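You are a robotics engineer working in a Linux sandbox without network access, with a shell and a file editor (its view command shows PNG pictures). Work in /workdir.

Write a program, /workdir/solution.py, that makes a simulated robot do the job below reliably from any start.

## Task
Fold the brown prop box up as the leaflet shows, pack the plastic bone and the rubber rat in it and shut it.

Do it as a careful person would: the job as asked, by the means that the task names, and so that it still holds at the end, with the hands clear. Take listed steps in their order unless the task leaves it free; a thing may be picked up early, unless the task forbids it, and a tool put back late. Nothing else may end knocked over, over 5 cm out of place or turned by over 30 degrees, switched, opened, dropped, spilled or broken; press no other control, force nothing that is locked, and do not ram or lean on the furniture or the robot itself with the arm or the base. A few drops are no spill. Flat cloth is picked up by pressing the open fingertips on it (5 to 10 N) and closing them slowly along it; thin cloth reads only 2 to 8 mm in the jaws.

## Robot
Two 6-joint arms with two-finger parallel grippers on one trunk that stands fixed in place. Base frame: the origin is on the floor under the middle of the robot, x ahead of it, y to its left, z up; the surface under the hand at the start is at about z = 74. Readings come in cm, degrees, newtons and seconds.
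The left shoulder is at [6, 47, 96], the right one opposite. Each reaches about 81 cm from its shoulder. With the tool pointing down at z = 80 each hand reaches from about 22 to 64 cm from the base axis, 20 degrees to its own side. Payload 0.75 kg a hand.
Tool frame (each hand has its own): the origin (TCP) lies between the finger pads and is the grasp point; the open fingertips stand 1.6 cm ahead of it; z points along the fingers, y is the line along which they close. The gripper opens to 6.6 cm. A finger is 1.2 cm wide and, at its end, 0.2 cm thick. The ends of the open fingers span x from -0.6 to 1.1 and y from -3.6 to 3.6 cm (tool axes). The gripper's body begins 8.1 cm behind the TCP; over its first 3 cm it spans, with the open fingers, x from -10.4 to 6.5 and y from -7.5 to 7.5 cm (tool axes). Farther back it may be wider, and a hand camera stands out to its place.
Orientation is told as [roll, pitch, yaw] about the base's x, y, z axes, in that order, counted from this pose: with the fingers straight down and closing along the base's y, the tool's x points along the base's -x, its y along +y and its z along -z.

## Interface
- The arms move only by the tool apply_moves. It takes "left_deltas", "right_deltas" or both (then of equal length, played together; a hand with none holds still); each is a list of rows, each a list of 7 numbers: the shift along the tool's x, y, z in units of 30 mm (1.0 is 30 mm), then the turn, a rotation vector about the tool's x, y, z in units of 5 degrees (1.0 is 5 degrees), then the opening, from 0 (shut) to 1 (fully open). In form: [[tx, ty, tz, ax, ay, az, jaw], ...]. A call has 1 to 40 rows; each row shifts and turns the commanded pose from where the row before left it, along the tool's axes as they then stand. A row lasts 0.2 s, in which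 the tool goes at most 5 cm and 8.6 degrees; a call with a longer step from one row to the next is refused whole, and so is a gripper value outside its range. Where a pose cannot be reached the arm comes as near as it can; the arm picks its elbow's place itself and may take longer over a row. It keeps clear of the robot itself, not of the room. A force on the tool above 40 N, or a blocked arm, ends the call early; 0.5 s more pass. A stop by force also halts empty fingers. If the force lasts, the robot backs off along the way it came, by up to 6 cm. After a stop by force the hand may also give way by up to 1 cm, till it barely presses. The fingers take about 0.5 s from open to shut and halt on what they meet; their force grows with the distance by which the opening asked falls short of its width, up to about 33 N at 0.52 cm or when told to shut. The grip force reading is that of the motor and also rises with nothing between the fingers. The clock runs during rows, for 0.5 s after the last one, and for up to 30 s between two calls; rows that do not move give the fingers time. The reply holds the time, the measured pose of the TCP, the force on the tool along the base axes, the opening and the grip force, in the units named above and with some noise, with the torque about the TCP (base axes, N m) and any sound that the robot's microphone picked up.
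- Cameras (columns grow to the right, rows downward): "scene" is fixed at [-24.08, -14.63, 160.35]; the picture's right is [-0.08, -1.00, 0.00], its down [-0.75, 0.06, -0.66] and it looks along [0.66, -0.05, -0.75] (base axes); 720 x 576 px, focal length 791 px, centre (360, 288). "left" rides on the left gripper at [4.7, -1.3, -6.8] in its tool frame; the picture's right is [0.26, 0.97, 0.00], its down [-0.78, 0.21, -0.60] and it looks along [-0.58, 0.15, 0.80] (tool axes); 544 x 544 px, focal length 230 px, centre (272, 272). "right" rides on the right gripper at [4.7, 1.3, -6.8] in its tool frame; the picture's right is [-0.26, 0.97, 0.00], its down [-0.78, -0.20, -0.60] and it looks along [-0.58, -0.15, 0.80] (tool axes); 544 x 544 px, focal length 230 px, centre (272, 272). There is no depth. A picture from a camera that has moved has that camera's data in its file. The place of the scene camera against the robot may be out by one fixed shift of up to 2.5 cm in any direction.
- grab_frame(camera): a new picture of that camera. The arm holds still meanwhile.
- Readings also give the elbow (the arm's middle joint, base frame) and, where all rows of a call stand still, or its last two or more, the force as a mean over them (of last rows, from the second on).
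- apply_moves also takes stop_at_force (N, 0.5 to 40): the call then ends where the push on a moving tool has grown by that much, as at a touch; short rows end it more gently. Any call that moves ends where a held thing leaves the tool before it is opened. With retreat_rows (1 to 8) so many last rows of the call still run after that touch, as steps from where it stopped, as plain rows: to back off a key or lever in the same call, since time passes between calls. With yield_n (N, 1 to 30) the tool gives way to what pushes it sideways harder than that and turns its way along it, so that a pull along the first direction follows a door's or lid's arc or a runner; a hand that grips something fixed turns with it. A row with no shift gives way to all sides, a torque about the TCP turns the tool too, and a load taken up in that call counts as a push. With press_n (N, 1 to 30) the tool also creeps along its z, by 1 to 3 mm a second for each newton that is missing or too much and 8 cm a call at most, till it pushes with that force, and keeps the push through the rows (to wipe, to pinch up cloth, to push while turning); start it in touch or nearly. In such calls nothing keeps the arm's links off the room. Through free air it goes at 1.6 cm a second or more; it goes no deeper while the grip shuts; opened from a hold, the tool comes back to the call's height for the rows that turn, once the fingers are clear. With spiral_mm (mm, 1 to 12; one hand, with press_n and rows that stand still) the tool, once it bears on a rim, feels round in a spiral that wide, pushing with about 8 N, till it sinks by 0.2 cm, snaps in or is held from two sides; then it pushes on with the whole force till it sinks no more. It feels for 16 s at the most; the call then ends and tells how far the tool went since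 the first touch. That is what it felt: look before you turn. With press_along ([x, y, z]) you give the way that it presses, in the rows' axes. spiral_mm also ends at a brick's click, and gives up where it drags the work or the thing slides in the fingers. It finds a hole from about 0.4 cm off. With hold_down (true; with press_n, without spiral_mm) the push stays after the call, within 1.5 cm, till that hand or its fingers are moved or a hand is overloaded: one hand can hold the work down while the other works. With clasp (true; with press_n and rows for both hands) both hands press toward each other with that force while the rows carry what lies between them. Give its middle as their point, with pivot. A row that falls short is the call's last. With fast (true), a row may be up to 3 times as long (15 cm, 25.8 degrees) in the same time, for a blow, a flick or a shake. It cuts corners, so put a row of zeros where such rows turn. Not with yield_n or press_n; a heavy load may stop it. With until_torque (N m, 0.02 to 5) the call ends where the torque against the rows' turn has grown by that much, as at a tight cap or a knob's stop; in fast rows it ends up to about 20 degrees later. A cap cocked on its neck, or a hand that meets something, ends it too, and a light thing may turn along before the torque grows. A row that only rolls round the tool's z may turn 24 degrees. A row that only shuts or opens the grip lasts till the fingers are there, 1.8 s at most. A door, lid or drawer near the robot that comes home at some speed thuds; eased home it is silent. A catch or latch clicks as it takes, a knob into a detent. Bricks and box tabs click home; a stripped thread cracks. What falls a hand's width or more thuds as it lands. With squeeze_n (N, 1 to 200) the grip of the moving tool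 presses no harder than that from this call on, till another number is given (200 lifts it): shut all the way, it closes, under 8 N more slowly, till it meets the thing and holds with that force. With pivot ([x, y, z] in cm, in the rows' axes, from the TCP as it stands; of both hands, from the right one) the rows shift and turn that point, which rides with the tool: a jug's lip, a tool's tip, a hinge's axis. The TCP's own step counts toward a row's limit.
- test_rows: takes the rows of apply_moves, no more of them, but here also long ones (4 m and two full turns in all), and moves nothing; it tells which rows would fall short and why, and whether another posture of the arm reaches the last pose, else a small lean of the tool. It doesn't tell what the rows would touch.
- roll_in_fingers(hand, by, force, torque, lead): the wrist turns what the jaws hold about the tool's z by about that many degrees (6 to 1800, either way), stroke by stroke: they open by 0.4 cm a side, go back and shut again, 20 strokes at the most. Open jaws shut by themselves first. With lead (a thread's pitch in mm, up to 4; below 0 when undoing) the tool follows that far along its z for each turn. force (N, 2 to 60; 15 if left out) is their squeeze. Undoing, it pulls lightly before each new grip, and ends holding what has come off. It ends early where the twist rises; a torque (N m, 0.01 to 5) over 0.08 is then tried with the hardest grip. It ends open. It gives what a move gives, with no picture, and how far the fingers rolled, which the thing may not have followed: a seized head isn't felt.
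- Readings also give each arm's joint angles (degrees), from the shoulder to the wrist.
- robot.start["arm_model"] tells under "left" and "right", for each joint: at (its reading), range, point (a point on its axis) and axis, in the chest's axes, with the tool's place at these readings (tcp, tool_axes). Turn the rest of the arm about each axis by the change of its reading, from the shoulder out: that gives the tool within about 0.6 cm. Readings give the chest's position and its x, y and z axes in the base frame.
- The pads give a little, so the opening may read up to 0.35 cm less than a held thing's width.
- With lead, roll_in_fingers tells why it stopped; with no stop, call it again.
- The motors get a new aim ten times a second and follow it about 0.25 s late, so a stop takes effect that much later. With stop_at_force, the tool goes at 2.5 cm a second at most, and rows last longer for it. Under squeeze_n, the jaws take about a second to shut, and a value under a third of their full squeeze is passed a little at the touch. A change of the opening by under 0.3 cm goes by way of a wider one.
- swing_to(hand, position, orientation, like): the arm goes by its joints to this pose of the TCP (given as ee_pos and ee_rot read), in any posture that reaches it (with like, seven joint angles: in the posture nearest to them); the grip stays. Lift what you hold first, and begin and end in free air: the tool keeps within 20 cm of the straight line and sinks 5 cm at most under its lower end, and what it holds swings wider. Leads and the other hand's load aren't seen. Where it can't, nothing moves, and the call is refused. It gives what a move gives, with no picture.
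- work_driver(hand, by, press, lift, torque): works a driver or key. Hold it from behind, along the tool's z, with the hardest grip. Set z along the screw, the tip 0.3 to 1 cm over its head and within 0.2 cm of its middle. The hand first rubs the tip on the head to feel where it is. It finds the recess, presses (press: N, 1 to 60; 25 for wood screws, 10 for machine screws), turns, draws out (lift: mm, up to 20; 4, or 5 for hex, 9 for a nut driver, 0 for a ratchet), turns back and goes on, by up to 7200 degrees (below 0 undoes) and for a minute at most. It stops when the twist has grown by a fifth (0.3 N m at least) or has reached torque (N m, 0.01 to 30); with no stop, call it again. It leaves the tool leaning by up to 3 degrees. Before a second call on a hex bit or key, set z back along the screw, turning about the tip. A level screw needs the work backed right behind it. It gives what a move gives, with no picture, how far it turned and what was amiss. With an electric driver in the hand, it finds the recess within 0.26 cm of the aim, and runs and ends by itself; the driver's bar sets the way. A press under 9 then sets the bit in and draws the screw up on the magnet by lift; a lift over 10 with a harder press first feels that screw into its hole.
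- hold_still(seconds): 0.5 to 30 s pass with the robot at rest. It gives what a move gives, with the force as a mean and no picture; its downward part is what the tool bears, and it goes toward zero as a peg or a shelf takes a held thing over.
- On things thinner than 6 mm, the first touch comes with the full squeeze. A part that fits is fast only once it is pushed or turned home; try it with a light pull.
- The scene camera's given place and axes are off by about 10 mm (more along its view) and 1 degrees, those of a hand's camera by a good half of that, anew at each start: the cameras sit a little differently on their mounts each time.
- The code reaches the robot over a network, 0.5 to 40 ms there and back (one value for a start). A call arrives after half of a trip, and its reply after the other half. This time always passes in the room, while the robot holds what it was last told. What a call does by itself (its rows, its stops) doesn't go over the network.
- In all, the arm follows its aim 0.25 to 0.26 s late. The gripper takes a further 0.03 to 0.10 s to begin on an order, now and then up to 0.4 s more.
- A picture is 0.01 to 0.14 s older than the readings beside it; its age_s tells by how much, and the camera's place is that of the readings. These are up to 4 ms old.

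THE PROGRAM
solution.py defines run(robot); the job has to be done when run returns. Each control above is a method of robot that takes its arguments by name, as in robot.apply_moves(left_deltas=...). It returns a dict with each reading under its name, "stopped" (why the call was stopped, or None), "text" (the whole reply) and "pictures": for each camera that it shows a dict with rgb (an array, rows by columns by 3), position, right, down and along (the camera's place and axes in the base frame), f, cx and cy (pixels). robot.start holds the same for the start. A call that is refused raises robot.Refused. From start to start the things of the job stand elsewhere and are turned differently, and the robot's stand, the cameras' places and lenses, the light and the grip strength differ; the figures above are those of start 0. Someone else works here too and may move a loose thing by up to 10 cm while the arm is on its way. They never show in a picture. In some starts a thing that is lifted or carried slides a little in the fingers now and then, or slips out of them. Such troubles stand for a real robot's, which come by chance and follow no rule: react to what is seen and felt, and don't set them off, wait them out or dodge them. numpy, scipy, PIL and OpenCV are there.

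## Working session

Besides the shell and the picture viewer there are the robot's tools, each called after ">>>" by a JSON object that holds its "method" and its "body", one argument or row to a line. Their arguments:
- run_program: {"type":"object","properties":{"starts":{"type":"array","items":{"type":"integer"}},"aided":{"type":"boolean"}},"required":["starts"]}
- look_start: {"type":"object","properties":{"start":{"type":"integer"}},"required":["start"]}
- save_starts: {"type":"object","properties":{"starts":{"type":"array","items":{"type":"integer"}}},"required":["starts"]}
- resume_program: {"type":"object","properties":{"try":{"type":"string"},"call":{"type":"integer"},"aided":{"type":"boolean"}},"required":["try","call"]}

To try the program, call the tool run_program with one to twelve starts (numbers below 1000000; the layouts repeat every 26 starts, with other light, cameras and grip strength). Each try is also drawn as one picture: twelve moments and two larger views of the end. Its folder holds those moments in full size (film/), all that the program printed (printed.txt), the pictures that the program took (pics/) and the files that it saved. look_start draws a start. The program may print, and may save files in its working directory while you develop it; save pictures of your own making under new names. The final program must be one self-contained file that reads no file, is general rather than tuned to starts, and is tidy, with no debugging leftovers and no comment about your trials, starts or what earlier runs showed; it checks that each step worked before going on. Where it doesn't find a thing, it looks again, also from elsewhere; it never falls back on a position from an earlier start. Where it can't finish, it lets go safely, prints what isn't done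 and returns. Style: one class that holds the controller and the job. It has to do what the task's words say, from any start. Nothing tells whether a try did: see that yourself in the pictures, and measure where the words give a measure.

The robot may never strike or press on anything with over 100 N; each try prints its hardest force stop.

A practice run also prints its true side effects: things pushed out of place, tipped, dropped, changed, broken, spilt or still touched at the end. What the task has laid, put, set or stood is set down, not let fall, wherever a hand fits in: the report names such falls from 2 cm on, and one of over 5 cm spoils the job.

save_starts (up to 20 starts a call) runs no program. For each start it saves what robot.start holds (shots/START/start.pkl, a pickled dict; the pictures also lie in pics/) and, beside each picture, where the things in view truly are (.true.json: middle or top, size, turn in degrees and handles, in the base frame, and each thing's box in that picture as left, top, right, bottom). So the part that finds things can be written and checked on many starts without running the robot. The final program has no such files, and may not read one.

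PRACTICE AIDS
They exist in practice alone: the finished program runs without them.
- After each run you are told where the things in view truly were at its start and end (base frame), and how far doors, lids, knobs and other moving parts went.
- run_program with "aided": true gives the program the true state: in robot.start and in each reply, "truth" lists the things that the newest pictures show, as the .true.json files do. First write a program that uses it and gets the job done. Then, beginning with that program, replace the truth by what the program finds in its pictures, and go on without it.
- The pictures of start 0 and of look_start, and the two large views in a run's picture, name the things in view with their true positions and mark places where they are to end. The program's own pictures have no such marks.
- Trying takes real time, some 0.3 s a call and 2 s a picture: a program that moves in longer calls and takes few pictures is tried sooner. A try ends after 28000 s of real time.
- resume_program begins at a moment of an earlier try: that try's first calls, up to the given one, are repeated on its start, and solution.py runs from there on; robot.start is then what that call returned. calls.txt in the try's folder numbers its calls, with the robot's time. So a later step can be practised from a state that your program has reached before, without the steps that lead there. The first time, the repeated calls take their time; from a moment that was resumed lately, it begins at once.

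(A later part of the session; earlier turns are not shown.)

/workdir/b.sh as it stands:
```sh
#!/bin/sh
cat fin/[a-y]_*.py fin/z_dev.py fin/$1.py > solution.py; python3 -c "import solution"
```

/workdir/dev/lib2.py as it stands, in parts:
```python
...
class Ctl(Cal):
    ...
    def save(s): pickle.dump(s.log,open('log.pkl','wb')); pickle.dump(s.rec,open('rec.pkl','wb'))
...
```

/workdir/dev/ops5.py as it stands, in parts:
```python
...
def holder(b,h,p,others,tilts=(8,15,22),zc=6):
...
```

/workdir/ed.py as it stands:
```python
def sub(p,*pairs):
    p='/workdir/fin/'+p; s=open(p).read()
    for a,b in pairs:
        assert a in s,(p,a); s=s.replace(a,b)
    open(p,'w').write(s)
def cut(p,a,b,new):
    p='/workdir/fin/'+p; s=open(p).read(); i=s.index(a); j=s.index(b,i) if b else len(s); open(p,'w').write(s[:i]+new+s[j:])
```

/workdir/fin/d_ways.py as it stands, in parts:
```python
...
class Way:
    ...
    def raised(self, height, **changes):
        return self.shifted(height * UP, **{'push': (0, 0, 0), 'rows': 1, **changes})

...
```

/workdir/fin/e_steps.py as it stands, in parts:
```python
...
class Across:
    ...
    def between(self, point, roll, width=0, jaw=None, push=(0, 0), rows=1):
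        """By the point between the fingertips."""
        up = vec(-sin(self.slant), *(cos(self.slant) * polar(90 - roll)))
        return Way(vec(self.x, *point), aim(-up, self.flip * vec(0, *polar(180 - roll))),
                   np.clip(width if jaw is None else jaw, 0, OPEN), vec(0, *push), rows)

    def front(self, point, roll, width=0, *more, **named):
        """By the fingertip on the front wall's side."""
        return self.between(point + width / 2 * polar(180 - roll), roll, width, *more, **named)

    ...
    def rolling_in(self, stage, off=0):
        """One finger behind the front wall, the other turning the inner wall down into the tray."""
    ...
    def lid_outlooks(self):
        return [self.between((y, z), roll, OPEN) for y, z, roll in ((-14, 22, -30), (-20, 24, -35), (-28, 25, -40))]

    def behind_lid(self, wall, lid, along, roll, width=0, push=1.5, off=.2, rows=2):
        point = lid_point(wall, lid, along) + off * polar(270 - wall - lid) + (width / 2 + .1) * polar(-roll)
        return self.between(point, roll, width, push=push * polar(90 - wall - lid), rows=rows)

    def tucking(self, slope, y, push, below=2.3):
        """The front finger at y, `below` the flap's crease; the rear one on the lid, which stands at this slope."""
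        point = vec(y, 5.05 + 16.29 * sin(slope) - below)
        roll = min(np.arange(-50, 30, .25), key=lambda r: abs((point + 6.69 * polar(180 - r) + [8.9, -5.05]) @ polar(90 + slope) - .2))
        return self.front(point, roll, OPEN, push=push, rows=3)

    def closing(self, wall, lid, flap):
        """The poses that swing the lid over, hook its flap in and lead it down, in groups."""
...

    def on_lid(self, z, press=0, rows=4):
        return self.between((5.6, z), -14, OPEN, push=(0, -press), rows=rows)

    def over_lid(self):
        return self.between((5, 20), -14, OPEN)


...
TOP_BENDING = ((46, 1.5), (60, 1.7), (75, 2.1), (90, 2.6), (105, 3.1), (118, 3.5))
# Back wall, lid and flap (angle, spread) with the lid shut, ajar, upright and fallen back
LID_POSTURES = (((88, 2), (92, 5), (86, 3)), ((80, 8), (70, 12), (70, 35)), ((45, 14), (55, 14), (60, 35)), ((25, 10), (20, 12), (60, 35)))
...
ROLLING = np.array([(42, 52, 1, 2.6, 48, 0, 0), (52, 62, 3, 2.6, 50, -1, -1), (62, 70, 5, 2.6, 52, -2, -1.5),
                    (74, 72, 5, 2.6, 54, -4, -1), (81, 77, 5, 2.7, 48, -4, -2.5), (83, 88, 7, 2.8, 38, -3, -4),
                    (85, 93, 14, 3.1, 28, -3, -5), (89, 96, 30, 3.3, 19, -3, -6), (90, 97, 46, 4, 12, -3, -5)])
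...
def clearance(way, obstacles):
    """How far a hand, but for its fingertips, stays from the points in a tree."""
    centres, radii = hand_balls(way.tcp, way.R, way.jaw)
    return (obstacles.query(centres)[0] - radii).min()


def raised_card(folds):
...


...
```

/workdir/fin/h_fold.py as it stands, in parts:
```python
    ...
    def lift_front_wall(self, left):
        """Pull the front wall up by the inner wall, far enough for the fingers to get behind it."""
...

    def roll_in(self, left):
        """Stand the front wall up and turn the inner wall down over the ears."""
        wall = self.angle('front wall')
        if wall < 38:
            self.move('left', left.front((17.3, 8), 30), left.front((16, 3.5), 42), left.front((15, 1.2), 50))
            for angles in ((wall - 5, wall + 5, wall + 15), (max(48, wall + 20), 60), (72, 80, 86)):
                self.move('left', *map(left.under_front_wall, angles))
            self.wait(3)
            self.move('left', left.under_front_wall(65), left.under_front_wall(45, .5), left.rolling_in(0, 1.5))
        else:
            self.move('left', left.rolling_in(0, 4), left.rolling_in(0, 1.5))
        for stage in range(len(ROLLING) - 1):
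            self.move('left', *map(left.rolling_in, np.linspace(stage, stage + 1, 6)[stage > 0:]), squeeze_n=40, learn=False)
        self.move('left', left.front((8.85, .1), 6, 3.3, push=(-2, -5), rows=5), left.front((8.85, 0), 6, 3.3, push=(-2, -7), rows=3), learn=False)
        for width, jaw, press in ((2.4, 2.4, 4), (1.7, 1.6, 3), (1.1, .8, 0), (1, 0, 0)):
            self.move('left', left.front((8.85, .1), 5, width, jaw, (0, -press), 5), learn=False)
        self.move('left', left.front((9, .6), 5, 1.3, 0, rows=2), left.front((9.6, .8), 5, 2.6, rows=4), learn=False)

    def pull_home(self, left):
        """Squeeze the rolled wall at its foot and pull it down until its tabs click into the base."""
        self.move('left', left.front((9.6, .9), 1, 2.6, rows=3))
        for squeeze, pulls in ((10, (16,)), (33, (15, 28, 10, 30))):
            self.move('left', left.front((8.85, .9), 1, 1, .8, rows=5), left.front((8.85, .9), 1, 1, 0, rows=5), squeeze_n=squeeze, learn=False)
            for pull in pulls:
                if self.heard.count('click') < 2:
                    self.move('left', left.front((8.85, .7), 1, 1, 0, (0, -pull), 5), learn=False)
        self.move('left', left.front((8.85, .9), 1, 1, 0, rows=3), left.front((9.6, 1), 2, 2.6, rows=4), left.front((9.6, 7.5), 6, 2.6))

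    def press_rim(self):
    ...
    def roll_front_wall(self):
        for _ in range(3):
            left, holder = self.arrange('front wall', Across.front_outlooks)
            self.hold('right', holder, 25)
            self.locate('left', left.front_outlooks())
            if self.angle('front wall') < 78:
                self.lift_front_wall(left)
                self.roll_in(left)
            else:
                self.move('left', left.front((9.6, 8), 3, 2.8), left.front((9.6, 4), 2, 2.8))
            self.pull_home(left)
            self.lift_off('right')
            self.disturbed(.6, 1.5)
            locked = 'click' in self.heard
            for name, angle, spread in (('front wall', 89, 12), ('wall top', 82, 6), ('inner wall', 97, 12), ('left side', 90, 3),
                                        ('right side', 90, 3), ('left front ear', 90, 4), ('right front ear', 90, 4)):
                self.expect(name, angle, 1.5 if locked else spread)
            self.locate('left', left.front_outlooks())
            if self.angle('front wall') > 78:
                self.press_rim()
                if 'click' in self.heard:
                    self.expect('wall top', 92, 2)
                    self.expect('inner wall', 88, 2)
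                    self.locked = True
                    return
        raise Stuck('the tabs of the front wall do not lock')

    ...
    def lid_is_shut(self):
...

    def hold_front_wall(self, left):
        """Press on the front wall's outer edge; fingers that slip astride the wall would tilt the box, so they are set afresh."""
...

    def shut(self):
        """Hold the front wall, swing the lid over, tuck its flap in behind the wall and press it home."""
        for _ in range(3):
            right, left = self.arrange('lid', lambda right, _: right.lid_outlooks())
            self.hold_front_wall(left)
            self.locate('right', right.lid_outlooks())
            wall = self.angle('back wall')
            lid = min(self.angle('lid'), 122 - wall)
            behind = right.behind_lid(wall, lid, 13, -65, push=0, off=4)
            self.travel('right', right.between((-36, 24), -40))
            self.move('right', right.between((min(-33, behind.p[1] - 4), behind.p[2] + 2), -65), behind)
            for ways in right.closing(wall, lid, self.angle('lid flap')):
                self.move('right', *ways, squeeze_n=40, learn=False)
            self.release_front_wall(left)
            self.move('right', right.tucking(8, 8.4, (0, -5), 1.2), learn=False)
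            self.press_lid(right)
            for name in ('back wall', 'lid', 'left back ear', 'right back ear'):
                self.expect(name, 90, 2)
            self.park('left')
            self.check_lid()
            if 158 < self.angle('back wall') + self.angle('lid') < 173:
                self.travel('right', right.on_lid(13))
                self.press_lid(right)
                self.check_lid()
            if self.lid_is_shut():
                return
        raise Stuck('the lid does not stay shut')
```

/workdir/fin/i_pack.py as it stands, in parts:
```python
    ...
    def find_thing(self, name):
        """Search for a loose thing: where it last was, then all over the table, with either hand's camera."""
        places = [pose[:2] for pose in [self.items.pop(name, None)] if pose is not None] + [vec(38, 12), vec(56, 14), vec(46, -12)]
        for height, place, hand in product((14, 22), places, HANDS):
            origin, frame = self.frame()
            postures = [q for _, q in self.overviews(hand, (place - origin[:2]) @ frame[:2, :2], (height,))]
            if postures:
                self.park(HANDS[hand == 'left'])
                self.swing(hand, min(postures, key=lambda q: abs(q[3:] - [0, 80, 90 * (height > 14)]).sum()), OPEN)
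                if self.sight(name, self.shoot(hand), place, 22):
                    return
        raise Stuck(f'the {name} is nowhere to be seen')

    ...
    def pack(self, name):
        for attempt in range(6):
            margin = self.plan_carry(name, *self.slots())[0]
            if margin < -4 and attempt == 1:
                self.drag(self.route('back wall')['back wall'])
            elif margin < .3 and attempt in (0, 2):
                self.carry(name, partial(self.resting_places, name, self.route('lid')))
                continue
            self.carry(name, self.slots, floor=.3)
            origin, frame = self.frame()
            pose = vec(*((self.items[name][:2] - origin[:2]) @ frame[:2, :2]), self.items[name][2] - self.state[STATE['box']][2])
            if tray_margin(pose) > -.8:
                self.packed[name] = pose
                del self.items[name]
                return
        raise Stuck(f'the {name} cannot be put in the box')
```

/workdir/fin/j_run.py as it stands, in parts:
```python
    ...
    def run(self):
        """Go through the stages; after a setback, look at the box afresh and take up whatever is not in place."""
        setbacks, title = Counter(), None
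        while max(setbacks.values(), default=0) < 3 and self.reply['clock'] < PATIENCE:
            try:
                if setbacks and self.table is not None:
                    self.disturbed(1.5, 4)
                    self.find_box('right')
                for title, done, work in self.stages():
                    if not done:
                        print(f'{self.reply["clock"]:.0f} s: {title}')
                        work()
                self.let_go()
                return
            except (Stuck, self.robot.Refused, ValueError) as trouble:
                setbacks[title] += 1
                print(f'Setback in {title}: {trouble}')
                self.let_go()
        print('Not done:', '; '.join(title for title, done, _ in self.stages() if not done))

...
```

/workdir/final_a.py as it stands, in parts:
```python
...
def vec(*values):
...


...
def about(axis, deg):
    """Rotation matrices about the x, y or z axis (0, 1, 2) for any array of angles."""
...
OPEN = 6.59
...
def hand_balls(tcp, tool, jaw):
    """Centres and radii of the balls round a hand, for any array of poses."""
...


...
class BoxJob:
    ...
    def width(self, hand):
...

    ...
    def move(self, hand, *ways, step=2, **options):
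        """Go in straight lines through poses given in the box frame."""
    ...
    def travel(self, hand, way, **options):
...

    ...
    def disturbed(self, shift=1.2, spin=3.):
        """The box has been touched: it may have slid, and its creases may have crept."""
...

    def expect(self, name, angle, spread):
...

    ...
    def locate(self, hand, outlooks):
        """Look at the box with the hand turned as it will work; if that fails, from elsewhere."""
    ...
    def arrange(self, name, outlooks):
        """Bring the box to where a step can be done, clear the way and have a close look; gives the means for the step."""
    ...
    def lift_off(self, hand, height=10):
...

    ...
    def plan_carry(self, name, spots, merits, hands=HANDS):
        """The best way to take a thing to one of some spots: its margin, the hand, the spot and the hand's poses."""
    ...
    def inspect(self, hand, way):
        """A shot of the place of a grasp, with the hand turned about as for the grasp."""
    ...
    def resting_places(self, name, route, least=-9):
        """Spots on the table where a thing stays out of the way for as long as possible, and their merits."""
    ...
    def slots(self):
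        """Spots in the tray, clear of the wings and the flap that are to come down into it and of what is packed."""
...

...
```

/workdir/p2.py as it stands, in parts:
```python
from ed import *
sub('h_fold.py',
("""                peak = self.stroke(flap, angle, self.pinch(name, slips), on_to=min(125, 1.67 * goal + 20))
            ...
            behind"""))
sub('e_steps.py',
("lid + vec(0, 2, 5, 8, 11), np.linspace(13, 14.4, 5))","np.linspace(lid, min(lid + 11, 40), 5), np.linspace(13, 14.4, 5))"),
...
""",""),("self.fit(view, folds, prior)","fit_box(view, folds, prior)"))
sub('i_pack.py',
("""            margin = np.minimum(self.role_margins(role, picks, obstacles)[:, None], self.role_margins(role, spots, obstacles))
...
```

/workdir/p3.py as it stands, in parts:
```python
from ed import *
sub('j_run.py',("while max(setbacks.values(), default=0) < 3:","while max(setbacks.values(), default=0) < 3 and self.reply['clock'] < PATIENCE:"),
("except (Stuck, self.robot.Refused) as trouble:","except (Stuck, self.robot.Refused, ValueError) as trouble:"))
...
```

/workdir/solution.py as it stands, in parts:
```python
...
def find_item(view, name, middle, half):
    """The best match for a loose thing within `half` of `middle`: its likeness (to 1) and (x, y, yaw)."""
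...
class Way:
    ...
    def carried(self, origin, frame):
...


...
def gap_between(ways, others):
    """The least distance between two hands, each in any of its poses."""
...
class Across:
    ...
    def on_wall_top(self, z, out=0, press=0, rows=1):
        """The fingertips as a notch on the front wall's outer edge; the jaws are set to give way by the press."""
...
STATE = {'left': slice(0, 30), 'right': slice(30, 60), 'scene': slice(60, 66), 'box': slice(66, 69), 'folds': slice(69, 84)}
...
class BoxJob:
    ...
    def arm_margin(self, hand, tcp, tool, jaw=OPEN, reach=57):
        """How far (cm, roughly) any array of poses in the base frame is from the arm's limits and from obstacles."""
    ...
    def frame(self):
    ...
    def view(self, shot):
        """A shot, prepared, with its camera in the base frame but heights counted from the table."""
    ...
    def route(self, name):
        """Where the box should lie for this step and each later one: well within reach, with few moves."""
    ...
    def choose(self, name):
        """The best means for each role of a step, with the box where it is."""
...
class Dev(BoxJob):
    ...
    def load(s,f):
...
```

```bash
cd /workdir; python3 -c "
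from PIL import Image
im=Image.open('runs/082_start117/film.png'); print(im.size)
w,h=im.size
im.crop((0,int(h*.55),w,h)).save('v/b.png')
"; cat t57.py | head -30; grep -n "ITEM_SEEN\|PATIENCE" fin/a_geom.py fin/c_room.py fin/f_core.py | head; grep -n "lid flap\|lid wing" fin/a_geom.py | cut -c1-220
```

```text
(1280, 1000)
import pickle,numpy as np,os,types
import solution as S
os.chdir('/tmp/w')
start=pickle.load(open('/workdir/shots/0/start.pkl','rb'))
s=S.Dev(types.SimpleNamespace(start=start)); s.load('/workdir/runs/081_start28/state592.pkl')
m,hand,spot,ways=s.plan_carry(S.RAT,*s.resting_places(S.RAT,s.route('lid')))
s.travel=lambda h,w:print('travel',w.p,s.solve(h,w)); s.shoot=lambda h:0
s.inspect(hand,ways[0]); s.inspect(hand,ways[-1].raised(-7.4))
print(s.best_outlook('right',S.Across(2.5,-1,10).lid_outlooks()).p)
s.load('/workdir/runs/081_start29/state203.pkl'); flap,=s.choose('left side')
s.move=lambda h,*w,**k:print(len(w),np.round([np.linalg.norm(x.push) for x in w])) or True; s.wait=print
s.overbend(flap,68,S.WALL_BENDING,0); s.overbend(flap,68,S.WALL_BENDING,2)
fin/c_room.py:8:ITEM_SEEN, ITEM_STILL_THERE = .66, .55      # the least likeness that counts as a sighting: anywhere, and where a thing was
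fin/f_core.py:26:PATIENCE = 2000     # seconds after which a setback ends the job
216:    'left lid wing': ('lid', (7.7, 0), (0, -1), WING),
217:    'right lid wing': ('lid', (-7.7, 0), (0, 1), mirrored(WING)),
218:    'lid flap': ('lid', (0, -29.84), (-1, 0), [(-5.95, -33.95), (5.95, -33.95), (6.96, -29.84), (-6.96, -29.84)]),
```

View /workdir/v/b.png

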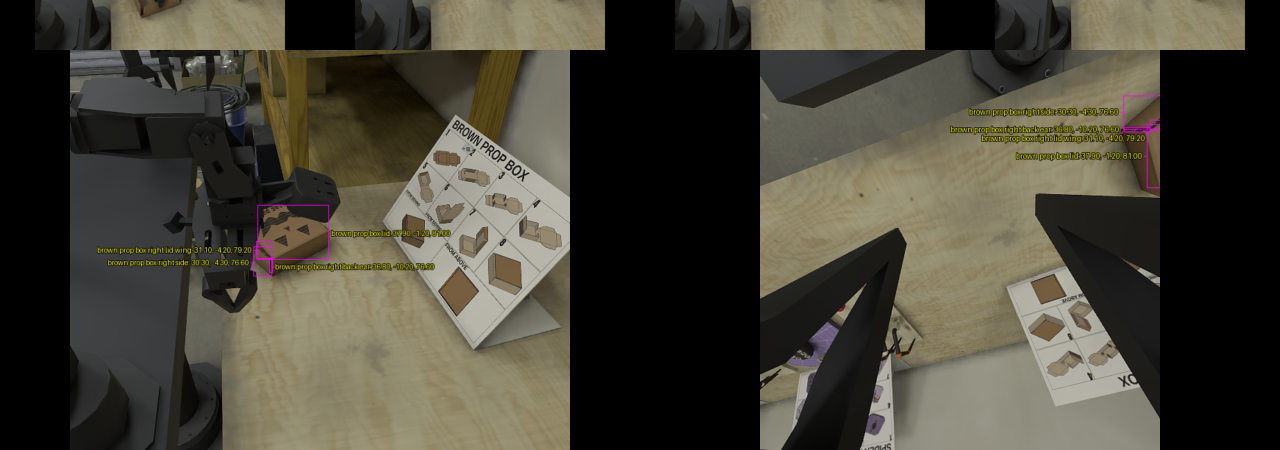

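```bash
cd /workdir; cat > e90.py <<'EOF'
from ed import *
sub('h_fold.py',
("""    def roll_in(self, left):
        \"\"\"Stand the front wall up and turn the inner wall down over the ears.\"\"\"
""","""    def stand_front_wall(self, left):
        \"\"\"Stand the front wall up, with one finger behind it and the other on the inner wall.\"\"\"
        self.lift_front_wall(left)
"""),
("""        for stage in range(len(ROLLING) - 1):
            self.move('left', *map(left.rolling_in, np.linspace(stage, stage + 1, 6)[stage > 0:]), squeeze_n=40, learn=False)
""","""        self.roll_through(left, range(4))

    def roll_through(self, left, stages):
        for stage in stages:
            self.move('left', *map(left.rolling_in, np.linspace(stage, stage + 1, 6)[stage > 0:]), squeeze_n=40, learn=False)

    def roll_in(self, left):
        \"\"\"Turn the inner wall down over the ears.\"\"\"
        self.roll_through(left, range(4, len(ROLLING) - 1))
"""),
("""until its tabs click into the base.\"\"\"
""","""until its tabs click into the base.  False if it jams.\"\"\"
"""),
("""        self.move('left', left.front((8.85, .9), 1, 1, 0, rows=3), left.front((9.6, 1), 2, 2.6, rows=4), left.front((9.6, 7.5), 6, 2.6))
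""","""        rolled = 'click' in self.heard or self.width('left') < 1.8
        wide, rows = (2.6, 4) if rolled else (OPEN, 8)
        self.move('left', left.front((8.85, .9), 1, 1, 0, rows=3), left.front((9.6, 1), 2, wide, rows=rows), left.front((9.6, 7.5), 6, wide))
        return rolled

    def push_home(self, left, holder):
        \"\"\"For a wall that has jammed: one hand presses its top flat and the other pushes the inner wall's foot in.\"\"\"
        def at_foot(y, push=0):
            return replace(holder, p=vec(0, y, .9), push=vec(0, push, 0), rows=4)

        self.move('left', left.front((9, 4), 52, 3.4, rows=3), left.front((8.85, 4.2), 54, 1.45, rows=4), learn=False)
        self.move('left', *(left.front((8.85, 3.9), 54, 1.45, 1.45 - press / 55, (-3, -press), 4) for press in (10, 22)), learn=False)
        self.move('right', holder.raised(.7, rows=4), at_foot(3))
        for y, push in ((7.3, 3), (7.4, 8), (6, 0), (7.5, 14)):
            if self.heard.count('click') < 2:
                self.move('right', at_foot(y, push), learn=False)
        self.move('right', at_foot(5), holder.raised(.7), learn=False)
        self.move('left', left.front((8.85, 4), 54, 1.45, rows=3), left.front((9.3, 3.7), 52, 3, rows=4), left.rolling_in(0, 4), learn=False)
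        return 'click' in self.heard
"""),
("""            if self.angle('front wall') < 78:
                self.lift_front_wall(left)
                self.roll_in(left)
            else:
                self.move('left', left.front((9.6, 8), 3, 2.8), left.front((9.6, 4), 2, 2.8))
            self.pull_home(left)
            self.lift_off('right')
            self.disturbed(.6, 1.5)
            locked = 'click' in self.heard
            for name, angle, spread in (('front wall', 89, 12), ('wall top', 82, 6), ('inner wall', 97, 12), ('left side', 90, 3),
                                        ('right side', 90, 3), ('left front ear', 90, 4), ('right front ear', 90, 4)):
                self.expect(name, angle, 1.5 if locked else spread)
""","""            if self.angle('front wall') >= 78:
                self.move('left', left.front((9.6, 8), 3, 2.8), left.front((9.6, 4), 2, 2.8))
                rolled = self.pull_home(left)
            elif self.bends['front wall'] % 3:
                self.stand_front_wall(left)
                rolled = self.push_home(left, holder)
            else:
                self.stand_front_wall(left)
                self.roll_in(left)
                rolled = self.pull_home(left)
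            self.bends['front wall'] += 1
            self.lift_off('right')
            self.disturbed(.6, 1.5)
            for name, belief in zip(('front wall', 'wall top', 'inner wall'), ROLLED_WALL if rolled else SPRUNG_WALL):
                self.expect(name, belief[0], 1.5 if 'click' in self.heard else belief[1])
            for name, spread in (('left side', 3), ('right side', 3), ('left front ear', 4), ('right front ear', 4)):
                self.expect(name, 90, 1.5 if 'click' in self.heard else spread)
"""),
("""    def shut(self):
        \"\"\"Hold the front wall, swing the lid over, tuck its flap in behind the wall and press it home.\"\"\"
        for _ in range(3):
            right, left = self.arrange('lid', lambda right, _: right.lid_outlooks())
            self.hold_front_wall(left)
            self.locate('right', right.lid_outlooks())
            wall = self.angle('back wall')
            lid = min(self.angle('lid'), 122 - wall)
            behind = right.behind_lid(wall, lid, 13, -65, push=0, off=4)
            self.travel('right', right.between((-36, 24), -40))
            self.move('right', right.between((min(-33, behind.p[1] - 4), behind.p[2] + 2), -65), behind)
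            for ways in right.closing(wall, lid, self.angle('lid flap')):
                self.move('right', *ways, squeeze_n=40, learn=False)
""","""    def reach_for_lid(self, right):
        \"\"\"Bring the hand behind the open lid, or over one that is ajar; gives the groups of poses that shut it from there.\"\"\"
        wall, lid = self.angle('back wall'), self.angle('lid')
        if wall + lid > 150:
            self.travel('right', right.over_lid())
            return right.closing_from_ajar(max(14, 180 - wall - lid))
        lid = min(lid, 122 - wall)
        behind = right.behind_lid(wall, lid, 13, -65, push=0, off=4)
        self.travel('right', right.between((-36, 24), -40))
        self.move('right', right.between((min(-33, behind.p[1] - 4), behind.p[2] + 2), -65), behind)
        return right.closing(wall, lid, self.angle('lid flap'))

    def shut(self):
        \"\"\"Hold the front wall, swing the lid over, tuck its flap in behind the wall and press it home.\"\"\"
        for _ in range(3):
            right, left = self.arrange('lid', lambda right, _: right.lid_outlooks())
            self.hold_front_wall(left)
            self.locate('right', right.lid_outlooks())
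            for ways in self.reach_for_lid(right):
                self.move('right', *ways, squeeze_n=40, learn=False)
"""),
("if 158 < self.angle('back wall') + self.angle('lid') < 173:","if self.lid_is_shut() and self.angle('back wall') + self.angle('lid') < 173:"),
)
sub('e_steps.py',
("""    def on_lid(self, z""","""    def closing_from_ajar(self, slope):
        \"\"\"The poses that come down in front of the flap, push it off the wall's rim and lead it down, in groups.\"\"\"
        return [[self.tucking(slope + 14, 11, (0, 0), .5), self.tucking(slope + 2, 11, (0, 0), 2)],
                [self.tucking(slope + 2, 8.6, (-1, 0)), self.tucking(slope + 2, 7, (-2, 0))],
                [self.tucking(15, 6.7, (-3, -1)), self.tucking(12, 7, (-3, -3))],
                [self.tucking(9, 7.4, (-2, -4), 2), self.tucking(6, 7.7, (-1, -5), 1.2)]]

    def on_lid(self, z"""),
("""# Back wall, lid and flap (angle, spread)""","""# Front wall, wall top and inner wall (angle, spread) when they have stayed rolled up, and when they have sprung back
ROLLED_WALL, SPRUNG_WALL = ((89, 12), (82, 6), (97, 12)), ((52, 14), (55, 8), (72, 12))
# Back wall, lid and flap (angle, spread)"""),
)
sub('i_pack.py',
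("""        for attempt in range(6):
            margin =""","""        if name not in self.items:
            self.find_thing(name)
        for attempt in range(6):
            margin ="""),
("[vec(38, 12), vec(56, 14), vec(46, -12)]","[vec(38, 12), vec(56, 14), vec(46, -12), vec(26, 4)]"),
)
sub('j_run.py',("ValueError) as trouble","ValueError, LookupError) as trouble"))
EOF
PYTHONPATH=. python3 e90.py; ./b.sh x2; grep -n "class Way" -A32 fin/d_ways.py | cut -c1-170; grep -n "def lift_off" -A8 fin/*.py; grep -n "def touch_down" -A10 fin/*.py;  grep -n "'front wall'\] = \|'front wall': Step\|steps\['lid'\]\|'lid': Step" -B6 -A4 fin/e_steps.py | cut -c1-190; for s in 108 109 110 111 112 113 114 115 116 117 118; do awk '/== 9 /{f=1} /== 10 /{f=0} f' runs/082_start$s/log.txt | grep " l (" | grep "j0.0" | tail -7 | sed 's/.* w/w/; s/ F.*//' | tr '\n' ' '; echo; done; awk '/== 16 /{f=1} f' runs/082_start116/log.txt | cut -c1-120 | sed -n 9,20p; ls runs/082_start119/state* runs/082_start117/state* | tr '\n' ' '
```

```text
6:class Way:
7-    """A place `p` for the tool's point `tip` and tool axes `R`, with the jaw opening (cm) and the push wanted there."""
8-    p: np.ndarray
9-    R: np.ndarray
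10-    jaw: float = OPEN
11-    push: tuple = (0, 0, 0)
12-    rows: int = 1
13-    tip: tuple = tuple(TIP)
14-
15-    @property
16-    def tcp(self):
17-        return self.p - self.R @ self.tip
18-
19-    def shifted(self, offset, **changes):
20-        return replace(self, p=self.p + offset, **changes)
21-
22-    def raised(self, height, **changes):
23-        return self.shifted(height * UP, **{'push': (0, 0, 0), 'rows': 1, **changes})
24-
25-    def carried(self, origin, frame):
26-        return replace(self, p=origin + frame @ self.p, R=frame @ self.R, push=frame @ self.push)
27-
28-
29-# Balls (x, y, z, radius in tool axes) round the gripper's rail, motor, cameras and wrist, and round one finger
30-GRIPPER = np.array([(0, y, -9.8, 2.2) for y in (-5.8, -3, 0, 3, 5.8)]
31-                   + [(-9, 0, -13, 3.3), (-4.5, 0, -13, 2.5), (4.9, 0, -8.4, 2.1), (0, 0, -14, 3.8), (0, 0, -20, 4.5)])
32-FINGER = np.array([(.25, .2, 1.1, .6), (.25, .5, -1.3, 1.3), (.25, .9, -4.8, 2.2)])
33-GRIPPER_CORNERS = np.array([(x, s * y, z) for x, y, z in ((-10.4, 2.5, -10.2), (6.5, 2, -7), (2, 7.5, -8.1), (-2, 7.5, -8.1))
34-                            for s in (1, -1)])
35-
36-
37-def hand_balls(tcp, tool, jaw):
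38-    """Centres and radii of the balls round a hand, for any array of poses."""
fin/g_plan.py:228:    def lift_off(self, hand, height=10):
fin/g_plan.py-229-        way = self.here(hand)
fin/g_plan.py-230-        self.move(hand, way.raised(0, rows=4), way.raised(1.3, rows=3), way.raised(height), learn=False)
fin/g_plan.py:223:    def touch_down(self, hand, way):
fin/g_plan.py-224-        """Come down on the card and press as `way` says."""
fin/g_plan.py-225-        self.approach(hand, way.raised(1))
fin/g_plan.py-226-        self.move(hand, replace(way, push=-3 * UP, rows=3), replace(way, rows=4))
fin/g_plan.py-227-
fin/g_plan.py-228-    def lift_off(self, hand, height=10):
fin/g_plan.py-229-        way = self.here(hand)
fin/g_plan.py-230-        self.move(hand, way.raised(0, rows=4), way.raised(1.3, rows=3), way.raised(height), learn=False)
w0.0 w0.0 w0.0 w0.0 w0.9 w0.9 w0.8 
w1.0 w1.0 w0.8 w0.8 w0.8 w0.8 w0.8 
w0.0 w0.0 w0.0 w0.0 w0.9 w0.9 w0.9 
w0.0 w0.0 w0.0 w0.0 w0.9 w0.9 w0.9 
w0.0 w0.0 w0.0 w0.0 w0.9 w0.8 w0.8 
w0.0 w0.0 w0.0 w1.4 w1.0 w0.9 w0.8 
w0.0 w0.0 w0.0 w0.0 w0.9 w0.8 w0.8 
w0.0 w0.0 w0.0 w0.0 w1.3 w0.8 w0.8 
w0.0 w0.0 w0.0 w0.0 w0.9 w0.9 w0.8 
w1.0 w1.0 w0.8 w0.8 w0.8 w0.8 w0.8 
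w0.0 w0.0 w0.0 w0.0 w0.8 w0.9 w0.8 
#590     r (2.1,-7.2,19.5) e(-0.4,0.0,0.0) r(-0.3,-0.4,0.6) j0.0 w0.0 F(-10,-7,3) 
#591     r (2.3,-1.8,16.2) e(-0.2,0.1,0.1) r(0.2,-0.5,0.3) j0.0 w0.0 F(-8,-8,3) 
#592     r (2.2,1.4,16.3) e(-0.3,0.2,0.0) r(-0.3,-1.0,0.2) j6.6 w6.6 F(0,-3,-8) 
#593     r (2.4,3.5,13.4) e(-0.1,0.1,-0.1) r(-0.5,-1.0,-0.4) j6.6 w6.6 F(-14,-13,0) 
#594     r (2.6,2.9,9.5) e(0.1,-0.1,0.0) r(-0.2,-1.2,-1.0) j6.6 w6.6 F(-13,-12,1) 
#595     r (2.8,3.6,7.5) e(0.3,-0.3,0.1) r(-0.1,-1.3,-0.8) j6.6 w6.6 F(-14,-16,2) 
#596     r (2.8,3.9,6.2) e(0.3,-0.4,0.0) r(-0.6,-0.9,-0.6) j6.6 w6.6 F(-13,-18,3) 
#597     l (-5.3,15.6,10.4) e(-0.3,0.1,-0.1) r(-0.1,-0.1,-0.3) j1.1 w1.1 F(5,-8,-8) 
#598     r (2.4,5.1,6.1) e(-0.1,0.0,-0.3) r(-0.2,-0.6,-0.1) j6.6 w6.6 F(16,22,-4) 
#599     r (2.5,5.5,5.8) e(0.0,-0.1,0.2) r(-0.4,-0.7,0.1) j6.6 w6.5 F(4,6,3) 
#601     r (2.4,5.3,20.7) e(-0.1,0.3,0.7) r(0.3,-0.9,-0.1) j6.6 w6.5 F(0,0,-9) 
#604   look r ok 113:0.71 113:0.71 (37,-6,7) l=87~1
runs/082_start117/state0.pkl runs/082_start117/state149.pkl runs/082_start117/state166.pkl runs/082_start117/state17.pkl runs/082_start117/state185.pkl runs/082_start117/state210.pkl runs/082_start117/state228.pkl runs/082_start117/state294.pkl runs/082_start117/state31.pkl runs/082_start117/state355.pkl runs/082_start117/state404.pkl runs/082_start117/state435.pkl runs/082_start117/state455.pkl runs/082_start117/state473.pkl runs/082_start117/state487.pkl runs/082_start117/state500.pkl runs/082_start117/state621.pkl runs/082_start117/state691.pkl runs/082_start117/state710.pkl runs/082_start117/state83.pkl runs/082_start119/state0.pkl runs/082_start119/state128.pkl runs/082_start119/state144.pkl runs/082_start119/state162.pkl runs/082_start119/state17.pkl runs/082_start119/state180.pkl runs/082_start119/state198.pkl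 runs/082_start119/state261.pkl runs/082_start119/state32.pkl runs/082_start119/state499.pkl runs/082_start119/state717.pkl runs/082_start119/state72.pkl 
```

```bash
cd /workdir; cat > t60.py <<'EOF'
import pickle,numpy as np,os,types,glob,re
import solution as S
from dataclasses import replace
os.chdir('/tmp/w')
start=pickle.load(open('/workdir/shots/0/start.pkl','rb'))
def st(n,stage):
    for l in open(f'/workdir/runs/082_start{n}/log.txt'):
        m=re.match(rf'#(\d+) == {stage} ',l)
        if m: return f'/workdir/runs/082_start{n}/state{m[1]}.pkl'
for n in (108,110,111,113,115,119):
    s=S.Dev(types.SimpleNamespace(start=start)); s.say=lambda *a,**k:0; s.load(st(n,9))
    s.state[S.STATE['box']]=s.route('front wall')['front wall']
    left,holder=s.choose('front wall')
    rec={'left':[],'right':[]}
    s.move=lambda h,*w,**k:rec[h].extend(w) or True
    s.heard=[]
    s.push_home(left,holder)
    o,f=s.frame()
    out=[]
    for h in rec:
        ws=[w.carried(o,f) for w in rec[h]]
        m,q=s.arm_margin(h,np.array([w.tcp for w in ws]),np.array([w.R for w in ws]),3,59.5)
        out.append(np.round(m,1))
    print(n,np.round(s.state[S.STATE['box']]),left,np.round(holder.R[:,2],2),np.round(holder.R[:,1],2),*out,'gap',round(S.gap_between(rec['left'][:4],rec['right']),1))
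for n in (117,116,112):
    s=S.Dev(types.SimpleNamespace(start=start)); s.say=lambda *a,**k:0; s.load(st(n,16))
    right,left=s.choose('lid'); o,f=s.frame()
    for slope in (14,24):
        w0=[right.over_lid()]+[w for g in right.closing_from_ajar(slope) for w in g]
        ws=[w.carried(o,f) for w in w0]
        m,q=s.arm_margin('right',np.array([w.tcp for w in ws]),np.array([w.R for w in ws]),3,59.5)
        print(n,slope,np.round(m,1),[round(S.gap_between([w],[left.on_wall_top(5.2)]),1) for w in w0], 'usual', round(S.gap_between([w for g in right.closing(28,0,59)[4:] for w in g],[left.on_wall_top(5.2)]),1))
    print([(np.round(w.p[1:],1).tolist(),round(np.degrees(np.arctan2(-w.R[1,2],-w.R[2,2])))) for w in w0])
EOF
PYTHONPATH=. timeout 100 python3 t60.py
cat > t61.py <<'EOF'
import pickle,numpy as np,os,types,cv2
import solution as S
os.chdir('/tmp/w')
start=pickle.load(open('/workdir/shots/0/start.pkl','rb'))
s=S.Dev(types.SimpleNamespace(start=start)); s.say=lambda *a,**k:0; s.load('/workdir/runs/082_start118/state608.pkl')
for n in range(632,678,3):
    d=pickle.load(open(f'/workdir/runs/082_start118/shot{n}.pkl','rb')); shot=d['shot']
    shot[1]['rgb']=cv2.imdecode(shot[1]['rgb'],1)
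    try:
        v=s.view(shot)
        print(n,*[ (round(float(r[0]),2),None if r[1] is None else np.round(r[1],1)) for r in [S.find_item(v,S.RAT,S.vec(26,6),14)]] if v else ['noview'])
    except Exception as e: print(n,repr(e)); break
EOF
PYTHONPATH=. timeout 60 python3 t61.py
```

```text
Traceback (most recent call last):
  File "/workdir/t60.py", line 2, in <module>
    import solution as S
  File "/workdir/solution.py", line 13, in <module>
    import cv2
ModuleNotFoundError: No module named 'cv2'
Traceback (most recent call last):
  File "/workdir/t61.py", line 1, in <module>
    import pickle,numpy as np,os,types,cv2
ModuleNotFoundError: No module named 'cv2'
```

```bash
cd /workdir; timeout 100 python3 t60.py; timeout 60 python3 t61.py
```

```text
108 [38. -8. 12.] Across(x=0, flip=-1, slant=0) [-0.19  0.32 -0.93] [0.54 0.82 0.18] [3.3 4.1 4.1 4.1 4.1 3.5 2.2] [6.1 4.5 3.4 3.4 3.8 3.3 4.  6.1] gap -1.3
110 [ 32. -12.   6.] Across(x=0, flip=-1, slant=0) [-0.19  0.32 -0.93] [0.54 0.82 0.18] [3.1 3.8 3.9 3.9 3.9 3.2 2.2] [7.7 7.4 6.4 6.4 6.7 6.3 6.9 7.7] gap -1.3
111 [ 36. -10.   6.] Across(x=0, flip=-1, slant=0) [-0.19  0.32 -0.93] [0.54 0.82 0.18] [3.9 4.5 4.5 4.5 4.5 4.  1.2] [7.5 5.9 4.8 4.8 5.1 4.7 5.4 7.5] gap -1.3
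113 [36. -8. 10.] Across(x=0, flip=-1, slant=0) [-0.19  0.32 -0.93] [0.54 0.82 0.18] [3.5 4.3 4.3 4.3 4.3 3.7 4.5] [6.7 5.1 4.  4.  4.3 3.9 4.6 6.7] gap -1.3
115 [36. -8.  6.] Across(x=0, flip=-1, slant=0) [-0.19  0.32 -0.93] [0.54 0.82 0.18] [4.3 5.  5.  5.  5.  4.4 5.2] [7.1 5.3 4.1 4.1 4.5 4.1 4.8 7.1] gap -1.3
119 [ 32. -12.   6.] Across(x=0, flip=-1, slant=0) [-0.19  0.32 -0.93] [0.54 0.82 0.18] [3.1 3.8 3.9 3.9 3.9 3.2 0.4] [7.7 7.4 6.4 6.4 6.7 6.3 6.9 7.7] gap -1.3
117 14 [8.7 5.3 2.6 5.3 6.5 6.5 5.7 5.4 5.8] [np.float64(7.0), np.float64(2.1), np.float64(-1.0), np.float64(1.2), np.float64(1.8), np.float64(1.9), np.float64(1.4), np.float64(1.3), np.float64(1.3)] usual 1.2
117 24 [8.7 2.4 2.1 6.2 7.8 6.5 5.7 5.4 5.8] [np.float64(7.0), np.float64(2.9), np.float64(0.1), np.float64(2.4), np.float64(3.6), np.float64(1.9), np.float64(1.4), np.float64(1.3), np.float64(1.3)] usual 1.2
[([5.0, 20.0], -14), ([7.8, 15.1], 10), ([7.8, 11.0], 14), ([5.3, 10.2], 6), ([3.7, 9.8], -1), ([3.4, 7.3], 6), ([3.8, 6.7], 9), ([4.2, 6.2], 10), ([4.4, 5.9], 7)]
116 14 [ 5.7  1.6 -1.4  1.7  4.1  4.3  3.1  2.6  3.5] [np.float64(7.0), np.float64(2.1), np.float64(-1.0), np.float64(1.2), np.float64(1.8), np.float64(1.9), np.float64(1.4), np.float64(1.3), np.float64(1.3)] usual 1.2
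116 24 [ 5.7 -1.5 -1.9  2.5  5.6  4.3  3.1  2.6  3.5] [np.float64(7.0), np.float64(2.9), np.float64(0.1), np.float64(2.4), np.float64(3.6), np.float64(1.9), np.float64(1.4), np.float64(1.3), np.float64(1.3)] usual 1.2
[([5.0, 20.0], -14), ([7.8, 15.1], 10), ([7.8, 11.0], 14), ([5.3, 10.2], 6), ([3.7, 9.8], -1), ([3.4, 7.3], 6), ([3.8, 6.7], 9), ([4.2, 6.2], 10), ([4.4, 5.9], 7)]
112 14 [6.1 5.  3.5 5.3 6.  6.  5.5 5.2 5.4] [np.float64(7.0), np.float64(2.1), np.float64(-1.0), np.float64(1.2), np.float64(1.8), np.float64(1.9), np.float64(1.4), np.float64(1.3), np.float64(1.3)] usual 1.2
112 24 [6.1 2.9 3.  5.7 7.  6.  5.5 5.2 5.4] [np.float64(7.0), np.float64(2.9), np.float64(0.1), np.float64(2.4), np.float64(3.6), np.float64(1.9), np.float64(1.4), np.float64(1.3), np.float64(1.3)] usual 1.2
[([5.0, 20.0], -14), ([7.8, 15.1], 10), ([7.8, 11.0], 14), ([5.3, 10.2], 6), ([3.7, 9.8], -1), ([3.4, 7.3], 6), ([3.8, 6.7], 9), ([4.2, 6.2], 10), ([4.4, 5.9], 7)]
632 (0.48, array([35.3,  2.7,  6. ]))
635 (0.4, array([ 38.9,  12.9, 126. ]))
638 (0.21, array([ 39.8,  17.1, 156. ]))
641 (0.28, array([ 39.8,  11.4, 126. ]))
644 (0.16, array([ 39.8,  17.7, 132. ]))
647 (0.28, array([ 39.8,  15.3, 156. ]))
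650 (0.38, array([37.1, -1.2, 12. ]))
653 (0.43, array([26. , -7.5, 84. ]))
656 (0.46, array([36.5,  2.4,  6. ]))
659 (0.4, array([ 39.8,  11.4, 126. ]))
662 (0.46, array([36.8,  2.4,  6. ]))
665 (0.41, array([ 39.8,  11.4, 126. ]))
668 (0.24, array([26.3, -4.5, 90. ]))
671 (0.35, array([ 25.4,   9.9, 126. ]))
674 (0.47, array([36.2,  2.1,  6. ]))
677 (0.33, array([26.3, -6. , 84. ]))
```

```bash
cd /workdir; cat > e91.py <<'EOF'
from ed import *
sub('e_steps.py',
("self.tucking(slope + 14, 11, (0, 0), .5), self.tucking(slope + 2, 11, (0, 0), 2)]","self.tucking(slope + 14, 9.4, (0, 0), .3), self.tucking(slope + 2, 9.4, (0, 0), 1.3)]"),
("self.tucking(slope + 2, 8.6, (-1, 0)), ","self.tucking(slope + 2, 8.3, (-1, 0), 2.1), "))
sub('h_fold.py',
("return replace(holder, p=vec(0, y, .9), push=vec(0, push, 0), rows=4)","return replace(holder, p=vec(0, y, .9), R=about(0, 18) @ holder.R, push=vec(0, push, 0), rows=4)"))
EOF
PYTHONPATH=. python3 e91.py; ./b.sh x2
python3 - <<'EOF'
s=open('t60.py').read()
s=s.replace("'gap',round(S.gap_between(rec['left'][:4],rec['right']),1))","'gap',round(S.gap_between(rec['left'][:4],rec['right']),1),'card',[round(float(S.clearance(w,S.cKDTree(S.raised_card(s.state[S.STATE['folds']])))),1) for w in rec['right'][:3]],[round(float((lambda c,r:(c[:,2]-r))(*S.hand_balls(w.tcp,w.R,0))[:10].min()),1) for w in rec['right'][:3]])").replace("(108,110,111,113,115,119)","(108,119)").replace("(117,116,112)","(116,)").replace("[round(S.gap_between([w],[left.on_wall_top(5.2)]),1)","[round(float(S.gap_between([w],[left.on_wall_top(5.2)])),1)")
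open('t60.py','w').write(s)
s=open('t61.py').read()
s=s.replace("for n in range(632,678,3):","""import inspect
src=inspect.getsource(S.find_item)
fs=[]
for th,k in ((-.75,3),(-1.1,3),(-1.5,3),(-2,3),(-.75,15)):
    ns=dict(vars(S)); exec(src.replace('< -.75',f'< {th}').replace('np.ones((3, 3))',f'np.ones(({k},{k}))'),ns); fs.append(ns['find_item'])
for yaw in (0,20,160):
    s.items[S.RAT]=S.vec(21.6,5.8,yaw); print(yaw,s.plan_carry(S.RAT,*s.slots())[:2], s.plan_carry(S.RAT,*s.resting_places(S.RAT,s.route('lid')))[:2])
for n in (635,638,641,653,659,662,665):""").replace("[S.find_item(v,S.RAT,S.vec(26,6),14)]","[f(v,S.RAT,S.vec(26,6),14) for f in fs]")
open('t61.py','w').write(s)
EOF
timeout 100 python3 t60.py; timeout 60 python3 t61.py
```

```text
108 [38. -8. 12.] Across(x=0, flip=-1, slant=0) [-0.19  0.32 -0.93] [0.54 0.82 0.18] [3.3 4.1 4.1 4.1 4.1 3.5 2.2] [6.1 4.7 3.9 3.9 4.2 3.9 4.4 6.1] gap 0.2 card [1.9, 0.3, 0.2] [8.4, 5.1, 5.1]
119 [ 32. -12.   6.] Across(x=0, flip=-1, slant=0) [-0.19  0.32 -0.93] [0.54 0.82 0.18] [3.1 3.8 3.9 3.9 3.9 3.2 0.4] [7.7 7.3 6.6 6.6 6.8 6.6 7.  7.7] gap 0.2 card [1.8, 0.3, 0.3] [8.4, 5.1, 5.1]
116 14 [5.7 5.3 2.9 2.6 4.1 4.3 3.1 2.6 3.5] [7.0, 3.0, 1.7, 1.4, 1.8, 1.9, 1.4, 1.3, 1.3] usual 1.2
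116 24 [5.7 3.6 3.2 3.5 5.6 4.3 3.1 2.6 3.5] [7.0, 3.8, 2.3, 2.7, 3.6, 1.9, 1.4, 1.3, 1.3] usual 1.2
[([5.0, 20.0], -14), ([6.1, 14.6], -3), ([6.1, 10.9], 0), ([5.0, 10.2], 3), ([3.7, 9.8], -1), ([3.4, 7.3], 6), ([3.8, 6.7], 9), ([4.2, 6.2], 10), ([4.4, 5.9], 7)]
0 (np.float64(1.8521106667625347), 'left') (np.float64(1.5123412263472567), 'right')
20 (np.float64(1.776599153964078), 'left') (np.float64(1.5123412263472567), 'right')
160 (np.float64(1.6637548406584166), 'left') (np.float64(1.171796991811032), 'right')
635 (0.4, array([ 38.9,  12.9, 126. ])) (0.4, array([ 38.9,  12.9, 126. ])) (0.67, array([ 23.3,   5.4, 138. ])) (0.67, array([ 23.3,   5.4, 138. ])) (0.4, array([ 38.9,  12.9, 126. ]))
638 (0.21, array([ 39.8,  17.1, 156. ])) (0.21, array([ 39.8,  17.1, 156. ])) (0.3, array([ 34.1,   4.2, 150. ])) (0.67, array([23.3,  6.3,  0. ])) (0.21, array([ 39.8,  17.1, 156. ]))
641 (0.28, array([ 39.8,  11.4, 126. ])) (0.28, array([ 39.8,  11.4, 126. ])) (0.34, array([35.3, -2.7, 84. ])) (0.73, array([ 23.6,   5.7, 156. ])) (0.28, array([ 39.8,  11.4, 126. ]))
653 (0.43, array([26. , -7.5, 84. ])) (0.43, array([26. , -7.5, 84. ])) (0.43, array([26. , -7.5, 84. ])) (0.45, array([38.9, -3.9, 84. ])) (0.43, array([26. , -7.5, 84. ]))
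659 (0.4, array([ 39.8,  11.4, 126. ])) (0.4, array([ 39.8,  11.4, 126. ])) (0.4, array([ 39.8,  11.4, 126. ])) (0.4, array([ 39.8,  11.4, 126. ])) (0.4, array([ 39.8,  11.4, 126. ]))
662 (0.46, array([36.8,  2.4,  6. ])) (0.46, array([36.8,  2.4,  6. ])) (0.64, array([ 23.6,   6.3, 168. ])) (0.64, array([ 23.6,   6.3, 168. ])) (0.46, array([36.8,  2.4,  6. ]))
665 (0.41, array([ 39.8,  11.4, 126. ])) (0.41, array([ 39.8,  11.4, 126. ])) (0.61, array([ 23.6,   5.4, 138. ])) (0.61, array([ 23.6,   5.4, 138. ])) (0.41, array([ 39.8,  11.4, 126. ]))
```

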